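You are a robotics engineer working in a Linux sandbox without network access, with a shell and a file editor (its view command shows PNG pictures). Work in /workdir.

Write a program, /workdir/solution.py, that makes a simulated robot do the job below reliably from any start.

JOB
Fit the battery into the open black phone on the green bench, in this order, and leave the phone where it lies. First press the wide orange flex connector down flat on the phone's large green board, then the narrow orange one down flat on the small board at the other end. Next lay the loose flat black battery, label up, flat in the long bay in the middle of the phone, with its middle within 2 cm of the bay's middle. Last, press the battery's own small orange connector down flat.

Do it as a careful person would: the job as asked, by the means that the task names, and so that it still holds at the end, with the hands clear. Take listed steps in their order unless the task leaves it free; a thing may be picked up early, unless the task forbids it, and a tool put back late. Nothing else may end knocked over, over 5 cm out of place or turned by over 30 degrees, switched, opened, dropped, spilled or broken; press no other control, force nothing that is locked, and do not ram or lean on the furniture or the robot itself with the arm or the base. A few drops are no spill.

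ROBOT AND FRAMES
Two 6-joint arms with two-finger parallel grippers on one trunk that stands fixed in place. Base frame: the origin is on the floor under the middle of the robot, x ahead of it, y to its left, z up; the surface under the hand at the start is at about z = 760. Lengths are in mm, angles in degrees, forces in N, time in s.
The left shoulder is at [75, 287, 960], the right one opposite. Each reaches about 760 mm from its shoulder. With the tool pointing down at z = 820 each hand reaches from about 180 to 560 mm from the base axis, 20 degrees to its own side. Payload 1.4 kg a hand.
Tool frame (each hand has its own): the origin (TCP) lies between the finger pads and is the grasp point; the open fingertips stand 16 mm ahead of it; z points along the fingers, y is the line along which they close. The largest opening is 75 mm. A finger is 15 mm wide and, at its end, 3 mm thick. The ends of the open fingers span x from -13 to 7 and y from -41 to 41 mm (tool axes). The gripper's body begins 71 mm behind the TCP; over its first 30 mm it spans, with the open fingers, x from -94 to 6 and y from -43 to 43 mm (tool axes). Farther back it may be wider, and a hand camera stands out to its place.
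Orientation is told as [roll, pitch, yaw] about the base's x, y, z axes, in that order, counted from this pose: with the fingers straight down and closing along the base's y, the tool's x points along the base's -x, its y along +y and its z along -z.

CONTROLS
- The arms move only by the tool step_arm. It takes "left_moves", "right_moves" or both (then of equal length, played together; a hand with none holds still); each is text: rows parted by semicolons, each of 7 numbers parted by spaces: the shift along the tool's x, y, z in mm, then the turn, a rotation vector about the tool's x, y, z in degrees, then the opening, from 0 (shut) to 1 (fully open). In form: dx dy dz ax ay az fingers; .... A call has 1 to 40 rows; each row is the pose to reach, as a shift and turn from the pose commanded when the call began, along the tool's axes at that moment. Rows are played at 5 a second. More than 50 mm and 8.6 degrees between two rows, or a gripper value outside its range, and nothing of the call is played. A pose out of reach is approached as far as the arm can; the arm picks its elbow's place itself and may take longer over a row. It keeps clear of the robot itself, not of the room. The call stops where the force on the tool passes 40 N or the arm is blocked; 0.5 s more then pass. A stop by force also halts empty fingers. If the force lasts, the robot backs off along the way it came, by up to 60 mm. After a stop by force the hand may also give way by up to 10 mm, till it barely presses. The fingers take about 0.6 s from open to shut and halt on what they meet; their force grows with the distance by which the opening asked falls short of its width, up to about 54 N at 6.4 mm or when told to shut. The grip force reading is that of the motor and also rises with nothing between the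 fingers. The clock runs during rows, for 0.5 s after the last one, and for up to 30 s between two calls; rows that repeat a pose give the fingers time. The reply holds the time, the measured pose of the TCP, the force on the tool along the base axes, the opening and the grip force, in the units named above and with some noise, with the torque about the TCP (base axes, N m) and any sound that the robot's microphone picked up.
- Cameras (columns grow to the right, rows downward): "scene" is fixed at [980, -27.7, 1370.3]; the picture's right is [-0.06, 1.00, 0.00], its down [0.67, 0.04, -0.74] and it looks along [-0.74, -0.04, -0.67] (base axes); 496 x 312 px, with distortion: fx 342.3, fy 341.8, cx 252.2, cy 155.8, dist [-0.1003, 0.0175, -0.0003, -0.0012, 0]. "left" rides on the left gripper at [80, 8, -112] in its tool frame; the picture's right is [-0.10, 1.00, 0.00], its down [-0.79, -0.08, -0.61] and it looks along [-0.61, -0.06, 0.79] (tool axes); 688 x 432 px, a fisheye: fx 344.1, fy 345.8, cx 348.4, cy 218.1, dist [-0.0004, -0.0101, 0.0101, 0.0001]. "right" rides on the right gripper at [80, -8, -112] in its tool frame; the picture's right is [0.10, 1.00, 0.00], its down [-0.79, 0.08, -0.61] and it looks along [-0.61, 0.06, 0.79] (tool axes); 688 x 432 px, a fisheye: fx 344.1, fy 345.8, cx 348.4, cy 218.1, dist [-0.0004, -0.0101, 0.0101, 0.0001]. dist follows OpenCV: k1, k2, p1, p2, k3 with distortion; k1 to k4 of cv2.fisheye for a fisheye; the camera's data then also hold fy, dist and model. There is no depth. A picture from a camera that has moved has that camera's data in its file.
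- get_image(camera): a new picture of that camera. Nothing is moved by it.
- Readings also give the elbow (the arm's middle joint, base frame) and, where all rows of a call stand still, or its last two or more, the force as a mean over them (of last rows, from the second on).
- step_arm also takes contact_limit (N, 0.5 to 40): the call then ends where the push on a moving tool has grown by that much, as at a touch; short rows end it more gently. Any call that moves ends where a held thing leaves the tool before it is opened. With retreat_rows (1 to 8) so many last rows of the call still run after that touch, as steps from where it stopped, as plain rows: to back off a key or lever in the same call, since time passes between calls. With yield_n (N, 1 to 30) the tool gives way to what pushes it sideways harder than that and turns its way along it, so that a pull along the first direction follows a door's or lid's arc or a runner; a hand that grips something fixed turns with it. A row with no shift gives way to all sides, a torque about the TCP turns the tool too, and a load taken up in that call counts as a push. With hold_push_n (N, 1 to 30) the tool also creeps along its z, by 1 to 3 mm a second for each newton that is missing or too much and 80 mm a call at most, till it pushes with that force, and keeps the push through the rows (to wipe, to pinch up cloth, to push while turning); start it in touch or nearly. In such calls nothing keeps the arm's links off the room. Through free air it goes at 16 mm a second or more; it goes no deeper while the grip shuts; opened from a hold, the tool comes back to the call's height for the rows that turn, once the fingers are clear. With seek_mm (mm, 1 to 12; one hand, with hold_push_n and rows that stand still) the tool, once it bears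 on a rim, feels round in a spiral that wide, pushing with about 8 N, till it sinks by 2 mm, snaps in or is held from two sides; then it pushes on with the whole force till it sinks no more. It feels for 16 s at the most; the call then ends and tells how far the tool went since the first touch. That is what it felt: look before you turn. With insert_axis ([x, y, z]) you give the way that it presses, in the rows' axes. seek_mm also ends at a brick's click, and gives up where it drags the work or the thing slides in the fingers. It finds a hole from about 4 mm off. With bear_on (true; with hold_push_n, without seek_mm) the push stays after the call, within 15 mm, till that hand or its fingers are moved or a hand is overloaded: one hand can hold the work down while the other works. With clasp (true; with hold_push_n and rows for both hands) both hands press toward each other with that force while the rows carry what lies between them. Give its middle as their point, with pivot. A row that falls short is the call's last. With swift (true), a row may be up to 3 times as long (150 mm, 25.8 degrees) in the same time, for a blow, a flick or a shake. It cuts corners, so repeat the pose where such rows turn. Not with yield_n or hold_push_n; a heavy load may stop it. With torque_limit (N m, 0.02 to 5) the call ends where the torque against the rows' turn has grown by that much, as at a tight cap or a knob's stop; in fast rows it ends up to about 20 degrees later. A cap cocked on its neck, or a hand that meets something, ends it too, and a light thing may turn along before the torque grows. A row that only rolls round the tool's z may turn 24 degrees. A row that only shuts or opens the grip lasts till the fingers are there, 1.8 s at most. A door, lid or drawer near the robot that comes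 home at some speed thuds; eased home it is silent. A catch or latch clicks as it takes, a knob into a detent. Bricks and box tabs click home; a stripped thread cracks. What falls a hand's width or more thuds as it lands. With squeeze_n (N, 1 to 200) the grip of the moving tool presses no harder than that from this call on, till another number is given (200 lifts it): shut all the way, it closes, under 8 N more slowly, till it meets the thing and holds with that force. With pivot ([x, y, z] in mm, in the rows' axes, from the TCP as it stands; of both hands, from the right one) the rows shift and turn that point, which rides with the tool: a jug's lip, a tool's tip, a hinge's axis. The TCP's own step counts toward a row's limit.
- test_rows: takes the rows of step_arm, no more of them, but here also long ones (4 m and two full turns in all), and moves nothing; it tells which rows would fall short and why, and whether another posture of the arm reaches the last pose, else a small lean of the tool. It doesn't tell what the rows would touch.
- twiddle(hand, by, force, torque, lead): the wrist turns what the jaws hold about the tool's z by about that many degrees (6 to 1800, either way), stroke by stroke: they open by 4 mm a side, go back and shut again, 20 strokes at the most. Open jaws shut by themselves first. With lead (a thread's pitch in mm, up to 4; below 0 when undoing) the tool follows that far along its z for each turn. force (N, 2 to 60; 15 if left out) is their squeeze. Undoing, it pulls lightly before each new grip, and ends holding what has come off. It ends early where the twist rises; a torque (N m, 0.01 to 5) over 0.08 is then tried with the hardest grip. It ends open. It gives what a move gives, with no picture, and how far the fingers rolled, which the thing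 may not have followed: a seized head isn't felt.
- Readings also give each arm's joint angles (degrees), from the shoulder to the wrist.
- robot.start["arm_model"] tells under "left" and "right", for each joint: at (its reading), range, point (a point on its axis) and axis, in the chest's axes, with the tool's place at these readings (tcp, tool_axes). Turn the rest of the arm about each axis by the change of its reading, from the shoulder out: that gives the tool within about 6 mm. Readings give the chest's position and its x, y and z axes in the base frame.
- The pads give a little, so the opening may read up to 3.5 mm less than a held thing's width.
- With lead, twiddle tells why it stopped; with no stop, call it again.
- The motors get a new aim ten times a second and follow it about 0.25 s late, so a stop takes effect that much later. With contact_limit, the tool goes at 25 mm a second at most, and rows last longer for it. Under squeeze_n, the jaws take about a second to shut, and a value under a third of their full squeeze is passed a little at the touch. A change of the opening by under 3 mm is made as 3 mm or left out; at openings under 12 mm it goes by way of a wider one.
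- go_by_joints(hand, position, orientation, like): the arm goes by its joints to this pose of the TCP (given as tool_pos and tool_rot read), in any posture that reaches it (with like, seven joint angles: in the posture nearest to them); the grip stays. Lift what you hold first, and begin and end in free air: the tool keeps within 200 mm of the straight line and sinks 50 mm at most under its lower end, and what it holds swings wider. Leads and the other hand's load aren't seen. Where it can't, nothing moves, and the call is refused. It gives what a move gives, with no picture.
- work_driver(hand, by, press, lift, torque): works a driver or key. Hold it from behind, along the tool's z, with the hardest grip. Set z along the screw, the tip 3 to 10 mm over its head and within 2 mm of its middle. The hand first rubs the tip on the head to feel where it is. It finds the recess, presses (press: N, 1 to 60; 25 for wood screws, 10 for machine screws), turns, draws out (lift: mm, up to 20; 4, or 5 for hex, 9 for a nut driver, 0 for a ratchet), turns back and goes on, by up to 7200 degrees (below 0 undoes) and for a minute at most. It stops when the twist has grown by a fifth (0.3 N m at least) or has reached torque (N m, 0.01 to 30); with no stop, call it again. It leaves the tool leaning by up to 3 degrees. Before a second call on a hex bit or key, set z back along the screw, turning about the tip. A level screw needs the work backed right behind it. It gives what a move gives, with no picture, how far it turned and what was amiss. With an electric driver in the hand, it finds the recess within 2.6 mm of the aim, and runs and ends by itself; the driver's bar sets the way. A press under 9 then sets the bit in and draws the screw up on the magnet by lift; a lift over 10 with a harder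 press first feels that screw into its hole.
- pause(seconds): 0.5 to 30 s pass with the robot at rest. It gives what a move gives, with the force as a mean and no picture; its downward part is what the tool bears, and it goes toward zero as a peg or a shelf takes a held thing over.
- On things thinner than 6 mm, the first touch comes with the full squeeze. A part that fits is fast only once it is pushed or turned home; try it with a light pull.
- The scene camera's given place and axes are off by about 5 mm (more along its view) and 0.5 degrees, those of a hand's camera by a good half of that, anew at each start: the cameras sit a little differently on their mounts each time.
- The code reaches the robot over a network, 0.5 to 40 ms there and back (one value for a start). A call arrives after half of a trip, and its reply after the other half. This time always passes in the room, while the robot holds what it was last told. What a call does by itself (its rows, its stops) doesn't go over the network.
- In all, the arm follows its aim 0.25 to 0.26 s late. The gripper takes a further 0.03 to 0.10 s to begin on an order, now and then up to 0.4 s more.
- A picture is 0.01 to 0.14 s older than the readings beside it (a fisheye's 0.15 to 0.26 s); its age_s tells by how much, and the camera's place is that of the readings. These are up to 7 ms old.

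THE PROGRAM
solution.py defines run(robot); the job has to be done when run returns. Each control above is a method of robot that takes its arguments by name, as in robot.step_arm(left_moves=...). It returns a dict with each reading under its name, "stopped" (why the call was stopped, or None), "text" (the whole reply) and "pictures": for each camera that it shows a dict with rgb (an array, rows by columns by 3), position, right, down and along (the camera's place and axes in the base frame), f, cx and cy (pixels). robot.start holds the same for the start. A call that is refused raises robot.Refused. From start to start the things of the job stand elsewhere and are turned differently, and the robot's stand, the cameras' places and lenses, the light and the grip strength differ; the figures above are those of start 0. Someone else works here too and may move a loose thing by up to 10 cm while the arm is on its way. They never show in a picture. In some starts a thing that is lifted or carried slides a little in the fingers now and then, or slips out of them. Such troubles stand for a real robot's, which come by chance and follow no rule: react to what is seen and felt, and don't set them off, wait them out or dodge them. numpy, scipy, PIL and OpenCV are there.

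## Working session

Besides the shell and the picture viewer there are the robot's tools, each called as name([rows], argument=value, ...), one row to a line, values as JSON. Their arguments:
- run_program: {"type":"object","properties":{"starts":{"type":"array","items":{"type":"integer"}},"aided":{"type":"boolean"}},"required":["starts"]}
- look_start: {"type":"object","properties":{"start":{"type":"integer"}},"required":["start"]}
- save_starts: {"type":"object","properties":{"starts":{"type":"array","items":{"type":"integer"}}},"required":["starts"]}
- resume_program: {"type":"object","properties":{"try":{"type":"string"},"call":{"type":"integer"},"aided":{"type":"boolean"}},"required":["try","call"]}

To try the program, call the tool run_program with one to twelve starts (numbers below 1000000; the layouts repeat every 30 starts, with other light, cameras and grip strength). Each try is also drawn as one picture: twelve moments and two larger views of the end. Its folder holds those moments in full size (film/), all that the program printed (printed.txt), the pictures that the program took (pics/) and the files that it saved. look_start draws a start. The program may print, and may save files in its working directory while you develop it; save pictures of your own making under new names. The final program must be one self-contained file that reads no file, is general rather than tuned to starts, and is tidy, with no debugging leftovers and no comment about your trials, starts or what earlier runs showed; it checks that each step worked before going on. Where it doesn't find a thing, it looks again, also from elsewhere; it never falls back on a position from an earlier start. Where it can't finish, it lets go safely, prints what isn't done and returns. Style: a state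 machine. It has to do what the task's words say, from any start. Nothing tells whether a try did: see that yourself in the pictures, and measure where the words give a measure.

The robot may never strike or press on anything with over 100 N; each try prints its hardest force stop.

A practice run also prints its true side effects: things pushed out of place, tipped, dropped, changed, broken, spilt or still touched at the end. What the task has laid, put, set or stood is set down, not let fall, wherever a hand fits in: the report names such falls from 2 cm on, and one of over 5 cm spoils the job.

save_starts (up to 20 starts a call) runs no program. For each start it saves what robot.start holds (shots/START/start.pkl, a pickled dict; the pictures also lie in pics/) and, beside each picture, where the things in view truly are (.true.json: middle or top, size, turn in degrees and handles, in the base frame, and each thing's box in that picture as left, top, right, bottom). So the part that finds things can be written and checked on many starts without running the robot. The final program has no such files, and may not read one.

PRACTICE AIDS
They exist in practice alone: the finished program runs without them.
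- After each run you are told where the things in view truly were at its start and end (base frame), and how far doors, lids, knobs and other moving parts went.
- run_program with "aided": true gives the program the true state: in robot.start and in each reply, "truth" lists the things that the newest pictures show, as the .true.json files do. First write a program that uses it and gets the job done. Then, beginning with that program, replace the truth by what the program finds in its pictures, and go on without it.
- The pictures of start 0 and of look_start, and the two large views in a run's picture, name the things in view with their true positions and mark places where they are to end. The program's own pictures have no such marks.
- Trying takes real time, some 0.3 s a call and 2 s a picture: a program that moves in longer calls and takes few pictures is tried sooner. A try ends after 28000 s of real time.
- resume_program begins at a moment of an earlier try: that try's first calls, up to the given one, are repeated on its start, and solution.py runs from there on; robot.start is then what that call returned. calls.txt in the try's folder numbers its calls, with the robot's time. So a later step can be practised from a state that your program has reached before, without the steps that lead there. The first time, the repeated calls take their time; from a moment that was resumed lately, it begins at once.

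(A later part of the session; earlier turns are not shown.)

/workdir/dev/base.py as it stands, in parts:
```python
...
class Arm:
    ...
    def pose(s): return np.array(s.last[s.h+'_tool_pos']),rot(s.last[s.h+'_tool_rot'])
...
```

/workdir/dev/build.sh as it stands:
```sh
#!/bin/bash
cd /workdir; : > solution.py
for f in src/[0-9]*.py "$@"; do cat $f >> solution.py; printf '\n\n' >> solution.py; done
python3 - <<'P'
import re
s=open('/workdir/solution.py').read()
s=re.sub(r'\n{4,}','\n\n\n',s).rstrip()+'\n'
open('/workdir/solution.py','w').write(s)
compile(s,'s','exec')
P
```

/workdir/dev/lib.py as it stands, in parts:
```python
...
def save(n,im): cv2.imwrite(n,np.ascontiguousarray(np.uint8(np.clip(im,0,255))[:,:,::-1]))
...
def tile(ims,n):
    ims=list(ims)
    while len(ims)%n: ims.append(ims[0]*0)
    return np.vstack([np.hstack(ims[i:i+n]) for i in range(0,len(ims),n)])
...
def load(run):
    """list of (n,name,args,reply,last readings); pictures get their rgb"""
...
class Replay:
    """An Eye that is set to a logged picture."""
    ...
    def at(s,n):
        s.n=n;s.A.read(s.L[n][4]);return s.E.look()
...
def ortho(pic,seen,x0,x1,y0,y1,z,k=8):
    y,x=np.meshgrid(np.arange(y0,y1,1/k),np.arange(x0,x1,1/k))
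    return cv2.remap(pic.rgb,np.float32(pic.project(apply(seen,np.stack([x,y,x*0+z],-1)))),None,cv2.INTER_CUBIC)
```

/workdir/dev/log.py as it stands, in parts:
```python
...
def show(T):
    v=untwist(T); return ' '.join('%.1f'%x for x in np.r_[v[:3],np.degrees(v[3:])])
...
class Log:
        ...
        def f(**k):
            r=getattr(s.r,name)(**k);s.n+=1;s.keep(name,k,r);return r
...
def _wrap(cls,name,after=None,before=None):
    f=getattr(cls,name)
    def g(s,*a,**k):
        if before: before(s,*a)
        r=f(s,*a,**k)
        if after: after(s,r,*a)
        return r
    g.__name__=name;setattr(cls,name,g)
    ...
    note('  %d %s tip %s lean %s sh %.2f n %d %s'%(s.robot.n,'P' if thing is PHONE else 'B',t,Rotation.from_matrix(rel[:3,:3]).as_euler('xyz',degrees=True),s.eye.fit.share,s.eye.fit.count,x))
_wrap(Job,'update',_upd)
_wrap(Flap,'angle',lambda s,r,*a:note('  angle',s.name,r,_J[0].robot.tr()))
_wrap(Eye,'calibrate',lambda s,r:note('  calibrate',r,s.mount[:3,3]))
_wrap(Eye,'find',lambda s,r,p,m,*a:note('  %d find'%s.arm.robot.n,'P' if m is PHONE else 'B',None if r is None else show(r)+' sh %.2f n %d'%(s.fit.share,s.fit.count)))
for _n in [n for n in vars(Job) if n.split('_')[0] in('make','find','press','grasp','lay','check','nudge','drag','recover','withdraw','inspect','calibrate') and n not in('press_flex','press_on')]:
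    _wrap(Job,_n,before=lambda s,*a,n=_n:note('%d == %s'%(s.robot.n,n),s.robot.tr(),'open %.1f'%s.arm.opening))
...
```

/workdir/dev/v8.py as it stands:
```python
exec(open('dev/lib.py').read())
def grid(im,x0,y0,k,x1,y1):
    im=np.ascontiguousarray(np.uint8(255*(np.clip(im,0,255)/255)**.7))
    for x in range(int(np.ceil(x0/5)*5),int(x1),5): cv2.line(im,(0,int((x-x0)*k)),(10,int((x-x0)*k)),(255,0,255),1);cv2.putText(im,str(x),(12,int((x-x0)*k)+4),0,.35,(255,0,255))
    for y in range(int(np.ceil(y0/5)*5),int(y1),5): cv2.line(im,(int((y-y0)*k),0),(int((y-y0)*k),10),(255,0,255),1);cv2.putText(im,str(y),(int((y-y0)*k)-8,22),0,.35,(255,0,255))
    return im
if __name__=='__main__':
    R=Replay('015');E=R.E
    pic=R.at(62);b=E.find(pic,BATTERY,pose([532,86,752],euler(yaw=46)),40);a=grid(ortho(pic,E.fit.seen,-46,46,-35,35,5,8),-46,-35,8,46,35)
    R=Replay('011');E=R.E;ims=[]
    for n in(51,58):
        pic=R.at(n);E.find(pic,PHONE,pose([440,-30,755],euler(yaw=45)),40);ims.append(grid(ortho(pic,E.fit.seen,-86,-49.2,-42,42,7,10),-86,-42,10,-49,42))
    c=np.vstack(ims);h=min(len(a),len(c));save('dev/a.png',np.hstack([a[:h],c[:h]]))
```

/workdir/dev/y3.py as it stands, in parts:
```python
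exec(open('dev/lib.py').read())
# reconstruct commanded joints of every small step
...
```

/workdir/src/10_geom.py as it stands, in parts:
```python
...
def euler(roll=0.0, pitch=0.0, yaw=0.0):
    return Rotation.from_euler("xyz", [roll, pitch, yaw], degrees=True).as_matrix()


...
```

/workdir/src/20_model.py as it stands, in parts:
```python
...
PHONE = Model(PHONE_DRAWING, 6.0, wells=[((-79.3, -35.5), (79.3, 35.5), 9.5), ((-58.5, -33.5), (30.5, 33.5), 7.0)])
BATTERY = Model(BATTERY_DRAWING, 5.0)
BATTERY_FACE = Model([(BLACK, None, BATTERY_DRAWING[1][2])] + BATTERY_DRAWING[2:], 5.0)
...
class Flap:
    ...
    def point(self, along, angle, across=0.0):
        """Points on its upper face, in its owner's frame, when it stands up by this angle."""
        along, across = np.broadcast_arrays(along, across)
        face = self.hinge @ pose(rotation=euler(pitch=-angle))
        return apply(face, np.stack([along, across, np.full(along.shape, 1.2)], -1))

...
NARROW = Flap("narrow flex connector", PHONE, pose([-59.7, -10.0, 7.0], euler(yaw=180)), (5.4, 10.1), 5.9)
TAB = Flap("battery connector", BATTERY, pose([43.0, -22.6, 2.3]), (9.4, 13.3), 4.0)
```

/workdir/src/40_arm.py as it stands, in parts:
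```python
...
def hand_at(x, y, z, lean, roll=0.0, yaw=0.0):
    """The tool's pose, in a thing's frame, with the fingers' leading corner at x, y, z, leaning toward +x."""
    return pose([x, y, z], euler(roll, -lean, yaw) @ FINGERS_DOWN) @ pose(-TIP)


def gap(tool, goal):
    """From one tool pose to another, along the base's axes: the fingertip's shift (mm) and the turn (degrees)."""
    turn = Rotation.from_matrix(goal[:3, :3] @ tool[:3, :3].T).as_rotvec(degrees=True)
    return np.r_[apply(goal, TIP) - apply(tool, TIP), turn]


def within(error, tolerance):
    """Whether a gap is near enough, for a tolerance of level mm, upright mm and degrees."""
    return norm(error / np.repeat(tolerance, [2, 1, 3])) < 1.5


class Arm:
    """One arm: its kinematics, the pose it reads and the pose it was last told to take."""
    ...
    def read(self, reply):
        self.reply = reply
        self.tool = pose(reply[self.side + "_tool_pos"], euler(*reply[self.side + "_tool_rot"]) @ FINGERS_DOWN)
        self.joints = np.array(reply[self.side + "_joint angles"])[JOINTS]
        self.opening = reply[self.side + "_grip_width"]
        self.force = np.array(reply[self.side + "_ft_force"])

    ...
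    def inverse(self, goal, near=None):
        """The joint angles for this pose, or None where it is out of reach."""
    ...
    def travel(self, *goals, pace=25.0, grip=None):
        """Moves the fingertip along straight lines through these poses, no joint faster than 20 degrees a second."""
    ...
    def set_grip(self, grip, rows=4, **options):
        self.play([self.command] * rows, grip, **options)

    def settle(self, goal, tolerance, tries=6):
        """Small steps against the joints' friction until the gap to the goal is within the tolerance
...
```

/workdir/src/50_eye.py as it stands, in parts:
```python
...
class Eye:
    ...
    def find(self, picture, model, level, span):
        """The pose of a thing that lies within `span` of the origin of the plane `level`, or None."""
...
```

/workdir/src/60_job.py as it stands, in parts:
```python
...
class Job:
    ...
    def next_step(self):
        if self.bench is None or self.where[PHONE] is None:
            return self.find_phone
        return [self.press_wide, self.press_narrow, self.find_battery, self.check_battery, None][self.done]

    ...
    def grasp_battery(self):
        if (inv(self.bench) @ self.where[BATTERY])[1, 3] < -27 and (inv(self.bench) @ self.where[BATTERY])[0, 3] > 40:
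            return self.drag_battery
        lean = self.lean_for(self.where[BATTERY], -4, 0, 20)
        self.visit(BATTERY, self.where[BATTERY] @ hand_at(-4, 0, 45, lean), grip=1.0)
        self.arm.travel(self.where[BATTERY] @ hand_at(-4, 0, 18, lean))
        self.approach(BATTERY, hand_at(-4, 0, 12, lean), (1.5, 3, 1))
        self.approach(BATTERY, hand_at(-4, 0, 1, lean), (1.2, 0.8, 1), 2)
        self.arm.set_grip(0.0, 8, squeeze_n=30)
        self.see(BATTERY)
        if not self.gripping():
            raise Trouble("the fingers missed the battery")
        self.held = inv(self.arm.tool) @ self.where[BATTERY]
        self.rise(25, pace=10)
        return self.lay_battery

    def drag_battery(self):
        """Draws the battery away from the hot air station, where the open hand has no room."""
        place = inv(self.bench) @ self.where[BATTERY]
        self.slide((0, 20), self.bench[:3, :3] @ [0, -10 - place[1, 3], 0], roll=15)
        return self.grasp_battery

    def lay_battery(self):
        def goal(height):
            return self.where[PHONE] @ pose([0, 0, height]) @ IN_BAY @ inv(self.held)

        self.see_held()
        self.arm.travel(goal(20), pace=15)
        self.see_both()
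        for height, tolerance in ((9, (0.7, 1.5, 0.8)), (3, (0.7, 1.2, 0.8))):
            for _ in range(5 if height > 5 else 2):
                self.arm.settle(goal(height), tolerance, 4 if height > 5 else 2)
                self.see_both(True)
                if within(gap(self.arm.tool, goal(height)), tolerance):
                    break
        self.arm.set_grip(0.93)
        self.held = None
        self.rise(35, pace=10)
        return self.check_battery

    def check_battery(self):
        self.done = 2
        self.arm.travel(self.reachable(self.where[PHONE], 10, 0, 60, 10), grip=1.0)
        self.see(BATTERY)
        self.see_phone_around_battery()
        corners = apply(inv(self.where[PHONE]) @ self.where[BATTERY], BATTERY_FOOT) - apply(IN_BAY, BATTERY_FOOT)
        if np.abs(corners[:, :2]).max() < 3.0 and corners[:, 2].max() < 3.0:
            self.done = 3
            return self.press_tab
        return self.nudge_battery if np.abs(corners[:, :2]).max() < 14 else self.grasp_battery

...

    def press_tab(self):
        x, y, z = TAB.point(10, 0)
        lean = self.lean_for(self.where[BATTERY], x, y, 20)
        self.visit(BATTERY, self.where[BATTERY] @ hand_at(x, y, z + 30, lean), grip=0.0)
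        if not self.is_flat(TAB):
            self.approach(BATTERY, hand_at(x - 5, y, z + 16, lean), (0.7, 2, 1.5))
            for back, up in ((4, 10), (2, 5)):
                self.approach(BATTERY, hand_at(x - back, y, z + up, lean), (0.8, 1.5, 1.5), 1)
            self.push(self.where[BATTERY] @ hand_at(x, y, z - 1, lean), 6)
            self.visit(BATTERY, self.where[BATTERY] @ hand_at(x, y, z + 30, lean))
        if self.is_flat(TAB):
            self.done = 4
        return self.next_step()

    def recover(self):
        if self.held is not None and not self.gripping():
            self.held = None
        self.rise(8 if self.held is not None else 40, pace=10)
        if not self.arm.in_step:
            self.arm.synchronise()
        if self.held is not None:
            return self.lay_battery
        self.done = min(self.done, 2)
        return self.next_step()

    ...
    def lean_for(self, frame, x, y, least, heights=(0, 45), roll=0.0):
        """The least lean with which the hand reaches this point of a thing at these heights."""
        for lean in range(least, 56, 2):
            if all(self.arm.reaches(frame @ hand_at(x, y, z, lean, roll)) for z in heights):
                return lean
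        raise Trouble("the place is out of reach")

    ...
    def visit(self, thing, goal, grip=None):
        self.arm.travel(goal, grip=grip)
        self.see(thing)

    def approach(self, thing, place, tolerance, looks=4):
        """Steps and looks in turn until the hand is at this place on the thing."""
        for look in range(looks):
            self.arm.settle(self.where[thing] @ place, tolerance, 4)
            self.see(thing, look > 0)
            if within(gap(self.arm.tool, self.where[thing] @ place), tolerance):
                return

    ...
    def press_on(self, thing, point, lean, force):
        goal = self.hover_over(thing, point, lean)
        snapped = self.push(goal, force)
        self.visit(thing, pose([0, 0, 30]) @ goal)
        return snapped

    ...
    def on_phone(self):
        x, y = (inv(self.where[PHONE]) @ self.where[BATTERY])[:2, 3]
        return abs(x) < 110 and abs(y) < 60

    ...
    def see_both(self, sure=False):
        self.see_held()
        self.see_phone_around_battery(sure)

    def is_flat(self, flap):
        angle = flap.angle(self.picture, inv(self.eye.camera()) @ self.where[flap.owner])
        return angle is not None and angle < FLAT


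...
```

run_program(starts=[17], aided=true)

```text
start 17: the program ran to its end; ended at 85 s after 123 calls; force stops 0; side effects: none; picture: runs/018_start17/film.png
truly, at the start (base frame, mm): wide flex connector middle [500.0, -107.0, 770.0], turned to 24.1 degrees (shut 0.0, open 100.0); phone battery middle [617.0, -78.0, 762.0], turned -135.0 degrees; open black phone middle [473.0, -131.0, 766.0], turned -136.0 degrees; antenna lead middle [286.0, -228.0, 761.0]; charging board middle [417.0, -176.0, 767.0], turned -136.0 degrees; insulating tape roll middle [376.0, -332.0, 768.0], turned -135.0 degrees; screw tray middle [303.0, -380.0, 769.0], turned -135.0 degrees; packed screen guard middle [475.0, -129.0, 761.0], turned -136.0 degrees; pry stick middle [379.0, -367.0, 762.0], turned -29.0 degrees; main board middle [513.0, -93.0, 768.0], turned -138.0 degrees; USB plug middle [481.0, 187.0, 745.0], turned -47.0 degrees; phone charger middle [513.0, 217.0, 745.0], turned -47.0 degrees; charger socket switch middle [486.0, 266.0, 739.0], turned to 11.0 degrees (shut -11.0, open 11.0); spare socket switch middle [471.0, 282.0, 739.0], turned to -11.0 degrees (shut -11.0, open 11.0); station power switch middle [627.0, -132.0, 859.0], turned to -11.0 degrees (shut -11.0, open 11.0); opening pick middle [293.0, -476.0, 761.0], turned -135.0 degrees
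truly, at the end (base frame, mm): wide flex connector middle [500.0, -107.0, 770.0], turned to 24.1 degrees (shut 0.0, open 100.0); narrow flex connector middle [432.0, -184.0, 770.0], turned to 22.0 degrees (shut 0.0, open 100.0); phone battery middle [617.0, -78.0, 762.0], turned -135.0 degrees; open black phone middle [473.0, -131.0, 766.0], turned -136.0 degrees; packed screen guard middle [475.0, -129.0, 761.0], turned -136.0 degrees; charging board middle [417.0, -176.0, 767.0], turned -136.0 degrees; main board middle [513.0, -93.0, 768.0], turned -138.0 degrees; front camera module middle [438.0, -225.0, 762.0], turned -135.0 degrees; air dial middle [619.0, -127.0, 800.0], turned to 135.0 degrees (shut 0.0, open 270.0); station power switch middle [627.0, -132.0, 859.0], turned to -11.0 degrees (shut -11.0, open 11.0); antenna lead middle [286.0, -228.0, 761.0]; heat dial middle [654.0, -92.0, 800.0], turned to 135.0 degrees (shut 0.0, open 270.0); insulating tape roll middle [376.0, -332.0, 768.0], turned -135.0 degrees; pry stick middle [379.0, -367.0, 762.0], turned -29.0 degrees; back cover middle [626.0, -357.0, 761.0], turned -132.0 degrees; screw tray middle [303.0, -380.0, 769.0], turned -135.0 degrees
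truly, parts that move: wide flex connector turns from 0 (shut) to 100 (open) degrees: 24.1 at the start, 24.1 to 24.1 on the way, 24.1 at the end; charger socket switch turns from -11 (shut) to 11 (open) degrees: 11 at the start, 11 to 11 on the way, 11 at the end; spare socket switch turns from -11 (shut) to 11 (open) degrees: -11 at the start, -11 to -11 on the way, -11 at the end; station power switch turns from -11 (shut) to 11 (open) degrees: -11 at the start, -11 to -11 on the way, -11 at the end; air dial turns from 0 (shut) to 270 (open) degrees: 135 at the start, 135 to 135 on the way, 135 at the end; heat dial turns from 0 (shut) to 270 (open) degrees: 135 at the start, 135 to 135 on the way, 135 at the end; narrow flex connector turns from 0 (shut) to 100 (open) degrees: 22 at the start, 22 to 22 on the way, 22 at the end; tweezer arm turns from 0 (shut) to 4 (open) degrees: -0 at the start, -0 to -0 on the way, -0 at the end
```

```bash
cd /workdir; cat > dev/y4.py <<'E'
exec(open('dev/lib.py').read())
q0,out=pickle.load(open(glob.glob('runs/018*')[0]+'/x4.pkl','rb'));print(q0)
C=np.array([o[0] for o in out]);J=np.array([o[1] for o in out]);K=np.array([o[2] for o in out])
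L=load('018');A=Arm(type('R',(),{'start':L[0][3]}),'right');A.joints=q0
W=out[0][3]@inv(out[0][4]);V={i:A.inverse(W@o[4])-q0 for i,o in enumerate(out) if o[4] is not None}
im=np.full((600,1200,3),255,np.uint8)
for j in range(6):
    ox,oy=200+400*(j%3),150+300*(j//3);f=lambda c,q:(int(ox+c*95),int(oy-q*80))
    cv2.line(im,f(-1.8,-1.8),f(1.8,1.8),(200,200,200));cv2.putText(im,str(j),(ox-180,oy-120),0,.7,(0,0,0))
    for i in range(1,len(C)): cv2.line(im,f(C[i-1,j],J[i-1,j]),f(C[i,j],J[i,j]),(0,0,255));cv2.circle(im,f(C[i,j],K[i,j]),2,(0,160,0),-1)
    for i,v in V.items(): cv2.circle(im,f(C[i,j],v[j]),3,(255,0,0),-1)
save('dev/a.png',im)
E
rm -f dev/a.png; python3 dev/y4.py
```

```text
[ 19.21  29.29 106.14  18.99  78.03 -19.49]
```

View /workdir/dev/a.png

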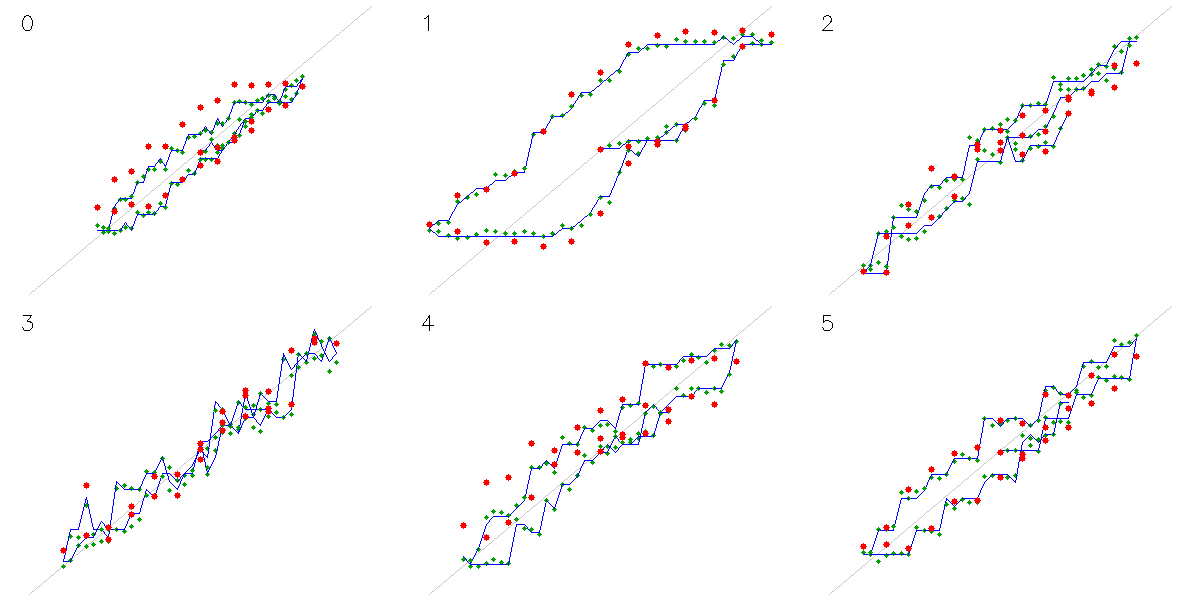

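```bash
cd /workdir; cat > dev/y5.py <<'E'
exec(open('dev/lib.py').read())
L=load('017_start17')
for n in (167,187):
    for t in L[n][3]['truth']:
        if 'batt' in t['name'] or 'open black' in t['name']: print(n,{k:v for k,v in t.items() if k not in('box',)})
ims=[]
for run,ns in (('017_start17',(167,177,180,187)),('017_start14',(122,135,140,147))):
    R=Replay(run)
    for n in ns:
        im=R.L[n][3]['pictures']['right']['rgb'];ims.append(cv2.resize(255*(im[150:330,250:450]/255)**.7,None,fx=2,fy=2,interpolation=cv2.INTER_CUBIC))
save('dev/a.png',tile(ims,4))
E
rm -f dev/a.png; python3 dev/y5.py
```

```text
167 {'name': 'phone battery', 'centre': [461.0, -143.0, 769.0], 'size': [85.0, 63.0, 5.0], 'yaw': -136.0, 'tilt': 0, 'foot_top_z': [766.0, 771.0]}
167 {'name': 'open black phone', 'centre': [472.0, -132.0, 766.0], 'size': [164.0, 76.0, 9.0], 'yaw': -136.0, 'tilt': 0, 'foot_top_z': [761.0, 770.0]}
167 {'name': 'battery connector', 'centre': [511.0, -126.0, 775.0], 'handles': [[513.0, -125.0, 779.0]], 'moves': 'turns', 'axis': [0.7, -0.72, 0.0], 'pivot': [492.0, -113.0, 769.0], 'now': 54.8, 'shut_open': [0.0, 100.0]}
187 {'name': 'phone battery', 'centre': [461.0, -143.0, 769.0], 'size': [85.0, 63.0, 5.0], 'yaw': -136.0, 'tilt': 0, 'foot_top_z': [766.0, 771.0]}
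187 {'name': 'open black phone', 'centre': [472.0, -132.0, 766.0], 'size': [164.0, 76.0, 9.0], 'yaw': -136.0, 'tilt': 0, 'foot_top_z': [761.0, 770.0]}
187 {'name': 'battery connector', 'centre': [514.0, -124.0, 769.0], 'handles': [[517.0, -121.0, 769.0]], 'moves': 'turns', 'axis': [0.69, -0.72, 0.0], 'pivot': [492.0, -113.0, 769.0], 'now': 0.0, 'shut_open': [0.0, 100.0]}
```

View /workdir/dev/a.png

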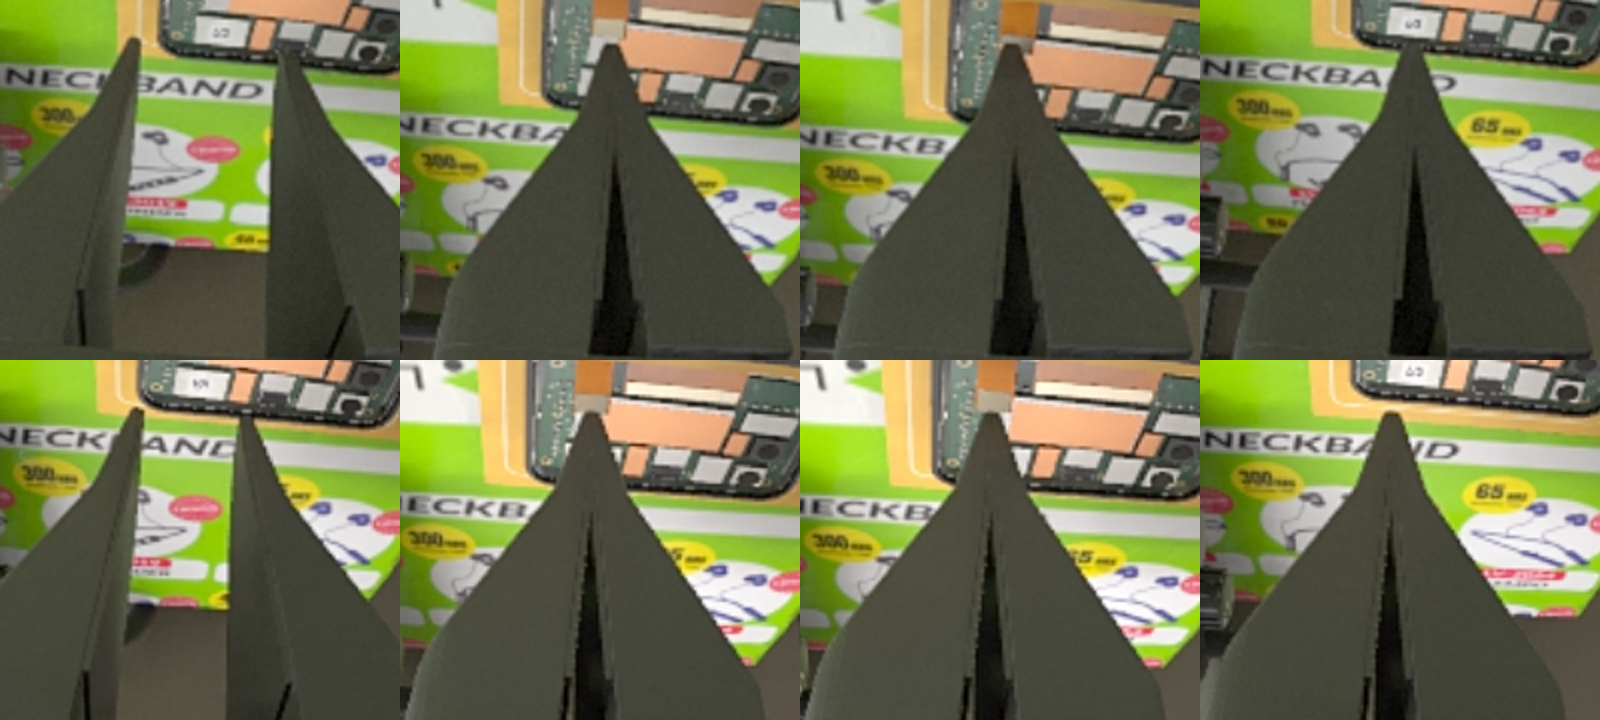

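```bash
cd /workdir; cat > dev/y6.py <<'E'
exec(open('dev/v8.py').read().split("if __name__")[0])
ims=[]
for run,n,c,ang in (('017_start17',165,(461,-143),55),('017_start17',167,(461,-143),55),('017_start17',187,(461,-143),0),('017_start14',147,(454,-77),17)):
    R=Replay(run);R.E.mount[:3,3]=[82,-5.8,-111] if '14' in run else R.E.mount[:3,3]
    pic=R.at(n);b=R.E.find(pic,BATTERY_FACE,pose([*c,765],euler(yaw=44)),40);print(show(b),R.E.fit.share)
    S=R.E.fit.seen@TAB.hinge@pose(rotation=euler(pitch=-ang))
    ims.append(grid(ortho(pic,S,-10,26,-12,12,1.2,16),-10,-12,16,26,12))
save('dev/a.png',tile(ims,4))
E
rm -f dev/a.png; python3 dev/y6.py
```

```text
460.50 -134.78 766.26   2.89  -5.27  42.26 0.7919463087248322
461.75 -131.83 767.65   1.40  -0.24  43.64 0.6323529411764706
463.40 -133.74 767.00   1.37  -1.15  42.87 0.6343283582089553
451.64 -68.70 766.38   2.33  -4.16  37.61 0.6239316239316239
```

View /workdir/dev/a.png

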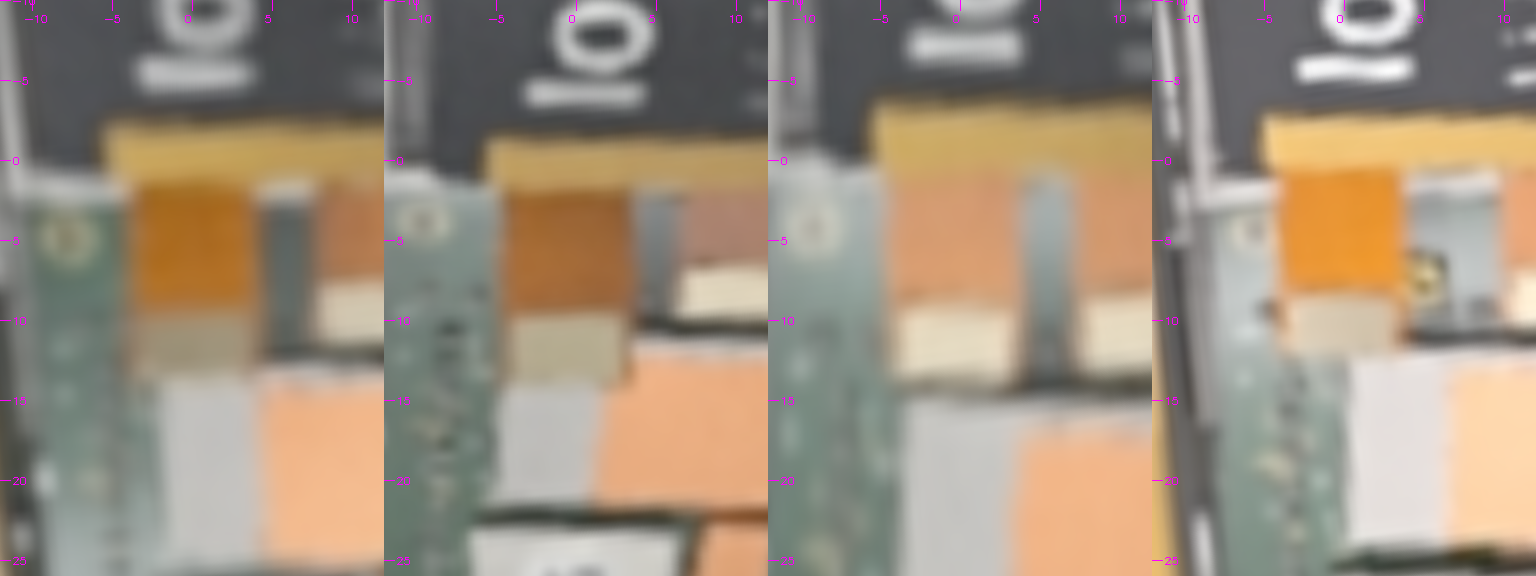

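```bash
cd /workdir; python3 - <<'E'
import re
s=open('src/60_job.py').read()
s=s.replace("roll=15)","roll=-15)")
a=s.index("    def press_tab(self):");b=s.index("    def recover(self):")
s=s[:a]+'''    def fold_tab(self):
        """The connector stands up steeply. The end of the fingers follows its arc, or they would drag the phone."""
        lean = self.lean_for(self.where[BATTERY], *TAB.point(10, 0)[:2], 20)
        overlap = euler(pitch=-lean) @ [5.0, 0, 0]
        arc = [TAB.point(TAB.head[1], angle) - overlap for angle in np.linspace(70, lean, 6)]
        arc = [hand_at(*point, lean) for point in arc + [TAB.point(TAB.head[1] - 5.0, 0)]]
        self.visit(BATTERY, self.where[BATTERY] @ pose([0, 0, 20]) @ arc[0], grip=0.0)
        self.approach(BATTERY, pose([0, 0, 3]) @ arc[0], (0.8, 1.5, 1.5))
        self.arm.travel(*[self.where[BATTERY] @ place for place in arc], pace=3)
        self.visit(BATTERY, self.where[BATTERY] @ pose([0, 0, 25]) @ arc[-1])
        return self.press_tab

    def press_tab(self):
        self.press_on(BATTERY, TAB.point(9, 0), 20, 8)
        if self.is_flat(TAB):
            self.done = 4
        return self.next_step()

'''+s[b:]
s=s.replace("            self.done = 3\n            return self.press_tab","            self.done = 3\n            return self.fold_tab")
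a=s.index("        for height, tolerance in ((9,");b=s.index("        self.arm.set_grip(0.93)")
s=s[:a]+'''        for height, tolerance, looks in ((10, (1.2, 2, 0.8), 4), (4.5, (0.7, 1.5, 0.7), 7)):
            for _ in range(looks):
                self.arm.settle(goal(height), tolerance, 2)
                self.see_both(True)
                if within(gap(self.arm.tool, goal(height)), tolerance):
                    break
'''+s[b:]
s=s.replace("self.approach(BATTERY, hand_at(-4, 0, 1, lean), (1.2, 0.8, 1), 2)","self.approach(BATTERY, hand_at(-4, 0, 1, lean), (1.8, 0.9, 1.2))")
s=s.replace("self.approach(BATTERY, hand_at(-4, 0, 12, lean), (1.5, 3, 1))","self.approach(BATTERY, hand_at(-4, 0, 12, lean), (1.8, 3, 1.2))")
s=s.replace("def approach(self, thing, place, tolerance, looks=4):","def approach(self, thing, place, tolerance, looks=6):")
s=s.replace("self.arm.settle(self.where[thing] @ place, tolerance, 4)","self.arm.settle(self.where[thing] @ place, tolerance, 2)")
open('src/60_job.py','w').write(s)
s=open('src/20_model.py').read()
s=s.replace("(9.4, 13.3), 4.0)","(9.3, 13.7), 4.0)")
open('src/20_model.py','w').write(s)
s=open('dev/log.py').read()
s=s.replace("_wrap(Job,'update',_upd)","""_wrap(Job,'update',_upd)
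_fits=open('fits.pkl','wb')
def _keepfit(s,r,thing,*a):
    pickle.dump(dict(n=s.robot.n,thing='P' if thing is PHONE else 'B',seen=s.eye.fit.seen,share=s.eye.fit.share,count=s.eye.fit.count,free=np.packbits(s.picture.free>0),mount=s.eye.mount,held=s.held is not None,on=thing is BATTERY and s.on_phone(),done=s.done,truth=dict(s.robot.truth)),_fits);_fits.flush()
_wrap(Job,'update',_keepfit)""")
s=s.replace("'make','find'","'make','fold','put','find'")
open('dev/log.py','w').write(s)
E
dev/build.sh dev/log.py
```

```text
(no output)
```

run_program(starts=[14,17,21,3], aided=true)

```text
start 14: the program ran to its end; ended at 249 s after 165 calls; force stops 0; side effects: phone battery tipped; phone was pushed out of place; phone is still touched; phone battery doesn't lie flat; picture: runs/019_start14/film.png
truly, at the start (base frame, mm): wide flex connector middle [500.0, -36.0, 770.0], turned to 24.1 degrees (shut 0.0, open 100.0); narrow flex connector middle [432.0, -113.0, 770.0], turned to 22.0 degrees (shut 0.0, open 100.0); phone battery middle [581.0, 113.0, 762.0], turned -135.0 degrees; open black phone middle [473.0, -61.0, 766.0], turned -136.0 degrees; antenna lead middle [286.0, -157.0, 761.0]; charging board middle [417.0, -106.0, 767.0], turned -136.0 degrees; packed screen guard middle [475.0, -59.0, 761.0], turned -136.0 degrees; insulating tape roll middle [376.0, -261.0, 768.0], turned -135.0 degrees; pry stick middle [379.0, -297.0, 762.0], turned -29.0 degrees; main board middle [513.0, -22.0, 768.0], turned -138.0 degrees; screw tray middle [303.0, -310.0, 769.0], turned -135.0 degrees; station power switch middle [627.0, -61.0, 859.0], turned to -11.0 degrees (shut -11.0, open 11.0); air dial middle [619.0, -57.0, 800.0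], turned to 135.0 degrees (shut 0.0, open 270.0); cross-head precision screwdriver middle [370.0, -406.0, 767.0], turned -140.0 degrees; opening pick middle [293.0, -405.0, 761.0], turned -135.0 degrees; star precision screwdriver middle [393.0, -434.0, 767.0], turned -136.0 degrees
truly, at the end (base frame, mm): wide flex connector middle [412.0, -17.0, 983.0], turned to 1.6 degrees (shut 0.0, open 100.0); narrow flex connector middle [360.0, -81.0, 1046.0], turned to 1.9 degrees (shut 0.0, open 100.0); phone battery middle [382.0, -45.0, 1015.0], turned -135.0 degrees; open black phone middle [389.0, -38.0, 1004.0], turned -135.0 degrees; battery connector middle [428.0, -32.0, 991.0], turned to 54.0 degrees (shut 0.0, open 100.0); charging board middle [345.0, -73.0, 1049.0], turned -135.0 degrees; main board middle [421.0, -6.0, 971.0], turned -138.0 degrees; packed screen guard middle [475.0, -59.0, 761.0], turned -136.0 degrees; front camera module middle [438.0, -154.0, 762.0], turned -135.0 degrees; station power switch middle [627.0, -61.0, 859.0], turned to -11.0 degrees (shut -11.0, open 11.0); antenna lead middle [286.0, -157.0, 761.0]; air dial middle [619.0, -57.0, 800.0], turned to 135.0 degrees (shut 0.0, open 270.0); insulating tape roll middle [376.0, -261.0, 768.0], turned -135.0 degrees; spare socket switch middle [471.0, 353.0, 739.0], turned to -11.0 degrees (shut -11.0, open 11.0); USB plug middle [481.0, 258.0, 745.0], turned -47.0 degrees; charger socket switch middle [486.0, 337.0, 739.0], turned to 11.0 degrees (shut -11.0, open 11.0)
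truly, parts that move: wide flex connector turns from 0 (shut) to 100 (open) degrees: 24.1 at the start, 1.2 to 24.1 on the way, 1.6 at the end; narrow flex connector turns from 0 (shut) to 100 (open) degrees: 22 at the start, 0.3 to 22 on the way, 1.9 at the end; station power switch turns from -11 (shut) to 11 (open) degrees: -11 at the start, -11 to -11 on the way, -11 at the end; air dial turns from 0 (shut) to 270 (open) degrees: 135 at the start, 135 to 135 on the way, 135 at the end; spare socket switch turns from -11 (shut) to 11 (open) degrees: -11 at the start, -11 to -11 on the way, -11 at the end; charger socket switch turns from -11 (shut) to 11 (open) degrees: 11 at the start, 11 to 11 on the way, 11 at the end; heat dial turns from 0 (shut) to 270 (open) degrees: 135 at the start, 135 to 135 on the way, 135 at the end; tweezer arm turns from 0 (shut) to 4 (open) degrees: -0 at the start, -0 to -0 on the way, -0 at the end
Trouble at check_battery: the battery is not where it was.
Trouble at find_battery: the battery does not show.
Trouble at find_battery: the battery does not show.
Trouble at find_battery: the battery does not show.
Trouble at find_battery: the battery does not show.
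Trouble at grasp_battery: the place is out of reach.
Trouble at find_battery: the battery does not show.
Giving up at find_battery.
Not done: lay the battery in the bay; press the battery connector.

start 17: the program ran to its end; ended at 214 s after 178 calls; force stops 0; side effects: none; picture: runs/019_start17/film.png
truly, at the start (base frame, mm): wide flex connector middle [500.0, -107.0, 770.0], turned to 24.1 degrees (shut 0.0, open 100.0); phone battery middle [617.0, -78.0, 762.0], turned -135.0 degrees; open black phone middle [473.0, -131.0, 766.0], turned -136.0 degrees; antenna lead middle [286.0, -228.0, 761.0]; charging board middle [417.0, -176.0, 767.0], turned -136.0 degrees; insulating tape roll middle [376.0, -332.0, 768.0], turned -135.0 degrees; screw tray middle [303.0, -380.0, 769.0], turned -135.0 degrees; packed screen guard middle [475.0, -129.0, 761.0], turned -136.0 degrees; pry stick middle [379.0, -367.0, 762.0], turned -29.0 degrees; main board middle [513.0, -93.0, 768.0], turned -138.0 degrees; USB plug middle [481.0, 187.0, 745.0], turned -47.0 degrees; phone charger middle [513.0, 217.0, 745.0], turned -47.0 degrees; charger socket switch middle [486.0, 266.0, 739.0], turned to 11.0 degrees (shut -11.0, open 11.0); spare socket switch middle [471.0, 282.0, 739.0], turned to -11.0 degrees (shut -11.0, open 11.0); station power switch middle [627.0, -132.0, 859.0], turned to -11.0 degrees (shut -11.0, open 11.0); opening pick middle [293.0, -476.0, 761.0], turned -135.0 degrees
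truly, at the end (base frame, mm): wide flex connector middle [500.0, -107.0, 768.0], turned to 1.4 degrees (shut 0.0, open 100.0); narrow flex connector middle [431.0, -185.0, 768.0], turned to 1.5 degrees (shut 0.0, open 100.0); phone battery middle [461.0, -143.0, 769.0], turned -138.0 degrees; open black phone middle [472.0, -132.0, 766.0], turned -136.0 degrees; battery connector middle [514.0, -125.0, 769.0], turned to 0.6 degrees (shut 0.0, open 100.0); station power switch middle [627.0, -132.0, 859.0], turned to -11.0 degrees (shut -11.0, open 11.0); main board middle [512.0, -94.0, 767.0], turned -139.0 degrees; packed screen guard middle [475.0, -130.0, 761.0], turned -137.0 degrees; air dial middle [619.0, -127.0, 800.0], turned to 135.0 degrees (shut 0.0, open 270.0); charging board middle [416.0, -177.0, 767.0], turned -136.0 degrees; heat dial middle [654.0, -92.0, 800.0], turned to 135.0 degrees (shut 0.0, open 270.0); front camera module middle [437.0, -225.0, 762.0], turned -136.0 degrees; hot air station middle [759.0, -176.0, 844.0], turned -135.0 degrees; insulating tape roll middle [376.0, -332.0, 768.0], turned -135.0 degrees; antenna lead middle [286.0, -228.0, 761.0]; back cover middle [626.0, -357.0, 761.0], turned -132.0 degrees
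truly, parts that move: wide flex connector turns from 0 (shut) to 100 (open) degrees: 24.1 at the start, 1.2 to 24.1 on the way, 1.4 at the end; charger socket switch turns from -11 (shut) to 11 (open) degrees: 11 at the start, 11 to 11 on the way, 11 at the end; spare socket switch turns from -11 (shut) to 11 (open) degrees: -11 at the start, -11 to -11 on the way, -11 at the end; station power switch turns from -11 (shut) to 11 (open) degrees: -11 at the start, -11 to -11 on the way, -11 at the end; air dial turns from 0 (shut) to 270 (open) degrees: 135 at the start, 135 to 135 on the way, 135 at the end; heat dial turns from 0 (shut) to 270 (open) degrees: 135 at the start, 135 to 135 on the way, 135 at the end; narrow flex connector turns from 0 (shut) to 100 (open) degrees: 22 at the start, 0.7 to 22 on the way, 1.5 at the end; tweezer arm turns from 0 (shut) to 4 (open) degrees: -0 at the start, -0 to -0 on the way, -0 at the end
Trouble at lay_battery: the arm was stopped: stopped in row 8 (right hand): the held thing left the tool; the commanded pose is now the measured one.
The battery is fitted.

start 21: the program ran to its end; ended at 263 s after 184 calls; force stops 0; side effects: phone battery tipped; phone was pushed out of place; phone is still touched; phone battery doesn't lie flat; picture: runs/019_start21/film.png
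truly, at the start (base frame, mm): wide flex connector middle [465.0, -1.0, 770.0], turned to 24.1 degrees (shut 0.0, open 100.0); narrow flex connector middle [397.0, -78.0, 770.0], turned to 22.0 degrees (shut 0.0, open 100.0); phone battery middle [548.0, 148.0, 762.0], turned -135.0 degrees; open black phone middle [437.0, -25.0, 766.0], turned -136.0 degrees; charging board middle [382.0, -70.0, 767.0], turned -136.0 degrees; antenna lead middle [251.0, -122.0, 761.0]; insulating tape roll middle [341.0, -226.0, 768.0], turned -135.0 degrees; packed screen guard middle [440.0, -23.0, 761.0], turned -136.0 degrees; pry stick middle [344.0, -261.0, 762.0], turned -29.0 degrees; screw tray middle [268.0, -274.0, 769.0], turned -135.0 degrees; main board middle [478.0, 14.0, 768.0], turned -138.0 degrees; station power switch middle [591.0, -26.0, 859.0], turned to -11.0 degrees (shut -11.0, open 11.0); air dial middle [584.0, -21.0, 800.0], turned to 135.0 degrees (shut 0.0, open 270.0); USB plug middle [446.0, 293.0, 745.0], turned -47.0 degrees; cross-head precision screwdriver middle [335.0, -370.0, 767.0], turned -140.0 degrees; opening pick middle [257.0, -370.0, 761.0], turned -135.0 degrees
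truly, at the end (base frame, mm): wide flex connector middle [371.0, 11.0, 977.0], turned to 1.7 degrees (shut 0.0, open 100.0); narrow flex connector middle [324.0, -49.0, 1048.0], turned to 1.9 degrees (shut 0.0, open 100.0); phone battery middle [344.0, -15.0, 1013.0], turned -135.0 degrees; open black phone middle [350.0, -9.0, 1001.0], turned -135.0 degrees; battery connector middle [388.0, -3.0, 985.0], turned to 53.9 degrees (shut 0.0, open 100.0); charging board middle [309.0, -40.0, 1051.0], turned -135.0 degrees; main board middle [379.0, 21.0, 964.0], turned -138.0 degrees; packed screen guard middle [440.0, -23.0, 761.0], turned -136.0 degrees; front camera module middle [402.0, -118.0, 762.0], turned -135.0 degrees; station power switch middle [591.0, -26.0, 859.0], turned to -11.0 degrees (shut -11.0, open 11.0); antenna lead middle [251.0, -122.0, 761.0]; USB plug middle [446.0, 293.0, 745.0], turned -47.0 degrees; spare socket switch middle [435.0, 388.0, 739.0], turned to -11.0 degrees (shut -11.0, open 11.0); charger socket switch middle [450.0, 372.0, 739.0], turned to 11.0 degrees (shut -11.0, open 11.0); air dial middle [584.0, -21.0, 800.0], turned to 135.0 degrees (shut 0.0, open 270.0); phone charger middle [478.0, 323.0, 745.0], turned -47.0 degrees
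truly, parts that move: wide flex connector turns from 0 (shut) to 100 (open) degrees: 24.1 at the start, 1.2 to 24.1 on the way, 1.7 at the end; narrow flex connector turns from 0 (shut) to 100 (open) degrees: 22 at the start, 0.2 to 22 on the way, 1.9 at the end; station power switch turns from -11 (shut) to 11 (open) degrees: -11 at the start, -11 to -11 on the way, -11 at the end; air dial turns from 0 (shut) to 270 (open) degrees: 135 at the start, 135 to 135 on the way, 135 at the end; spare socket switch turns from -11 (shut) to 11 (open) degrees: -11 at the start, -11 to -11 on the way, -11 at the end; charger socket switch turns from -11 (shut) to 11 (open) degrees: 11 at the start, 11 to 11 on the way, 11 at the end; heat dial turns from 0 (shut) to 270 (open) degrees: 135 at the start, 135 to 135 on the way, 135 at the end; tweezer arm turns from 0 (shut) to 4 (open) degrees: -0 at the start, -0 to -0 on the way, -0 at the end
Trouble at check_battery: the battery is not where it was.
Trouble at find_battery: the battery does not show.
Trouble at grasp_battery: the place is out of reach.
Trouble at find_battery: the battery does not show.
Trouble at find_battery: the battery does not show.
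Trouble at find_battery: the battery does not show.
Trouble at find_battery: the battery does not show.
Giving up at find_battery.
Not done: lay the battery in the bay; press the battery connector.

start 3: the program ran to its end; ended at 155 s after 127 calls; force stops 0; side effects: none; picture: runs/019_start3/film.png
truly, at the start (base frame, mm): wide flex connector middle [429.0, -36.0, 770.0], turned to 24.1 degrees (shut 0.0, open 100.0); narrow flex connector middle [362.0, -113.0, 770.0], turned to 22.0 degrees (shut 0.0, open 100.0); phone battery middle [482.0, 82.0, 762.0], turned -135.0 degrees; open black phone middle [402.0, -61.0, 766.0], turned -136.0 degrees; USB plug middle [410.0, 258.0, 745.0], turned -47.0 degrees; phone charger middle [442.0, 288.0, 745.0], turned -47.0 degrees; charging board middle [347.0, -106.0, 767.0], turned -136.0 degrees; charger socket switch middle [415.0, 337.0, 739.0], turned to 11.0 degrees (shut -11.0, open 11.0); front camera module middle [367.0, -154.0, 762.0], turned -135.0 degrees; spare socket switch middle [400.0, 353.0, 739.0], turned to -11.0 degrees (shut -11.0, open 11.0); antenna lead middle [215.0, -157.0, 761.0]; packed screen guard middle [404.0, -59.0, 761.0], turned -136.0 degrees; insulating tape roll middle [306.0, -261.0, 768.0], turned -135.0 degrees; main board middle [442.0, -22.0, 768.0], turned -138.0 degrees; station power switch middle [556.0, -61.0, 859.0], turned to -11.0 degrees (shut -11.0, open 11.0); pry stick middle [309.0, -297.0, 762.0], turned -29.0 degrees
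truly, at the end (base frame, mm): wide flex connector middle [429.0, -37.0, 768.0], turned to 1.4 degrees (shut 0.0, open 100.0); narrow flex connector middle [360.0, -114.0, 768.0], turned to 1.5 degrees (shut 0.0, open 100.0); phone battery middle [390.0, -72.0, 769.0], turned -136.0 degrees; open black phone middle [401.0, -62.0, 766.0], turned -136.0 degrees; battery connector middle [443.0, -53.0, 769.0], turned to 1.5 degrees (shut 0.0, open 100.0); station power switch middle [556.0, -61.0, 859.0], turned to -11.0 degrees (shut -11.0, open 11.0); main board middle [442.0, -23.0, 767.0], turned -138.0 degrees; packed screen guard middle [404.0, -59.0, 761.0], turned -136.0 degrees; air dial middle [549.0, -56.0, 800.0], turned to 135.0 degrees (shut 0.0, open 270.0); charging board middle [345.0, -106.0, 767.0], turned -136.0 degrees; heat dial middle [584.0, -21.0, 800.0], turned to 135.0 degrees (shut 0.0, open 270.0); front camera module middle [367.0, -154.0, 762.0], turned -136.0 degrees; hot air station middle [688.0, -105.0, 844.0], turned -135.0 degrees; insulating tape roll middle [306.0, -261.0, 768.0], turned -135.0 degrees; antenna lead middle [215.0, -157.0, 761.0]; back cover middle [555.0, -286.0, 761.0], turned -132.0 degrees
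truly, parts that move: wide flex connector turns from 0 (shut) to 100 (open) degrees: 24.1 at the start, 1.2 to 24.1 on the way, 1.4 at the end; narrow flex connector turns from 0 (shut) to 100 (open) degrees: 22 at the start, 0.3 to 22 on the way, 1.5 at the end; charger socket switch turns from -11 (shut) to 11 (open) degrees: 11 at the start, 11 to 11 on the way, 11 at the end; spare socket switch turns from -11 (shut) to 11 (open) degrees: -11 at the start, -11 to -11 on the way, -11 at the end; station power switch turns from -11 (shut) to 11 (open) degrees: -11 at the start, -11 to -11 on the way, -11 at the end; air dial turns from 0 (shut) to 270 (open) degrees: 135 at the start, 135 to 135 on the way, 135 at the end; tweezer arm turns from 0 (shut) to 4 (open) degrees: -0 at the start, -0 to -0 on the way, -0 at the end; heat dial turns from 0 (shut) to 270 (open) degrees: 135 at the start, 135 to 135 on the way, 135 at the end
The battery is fitted.
```

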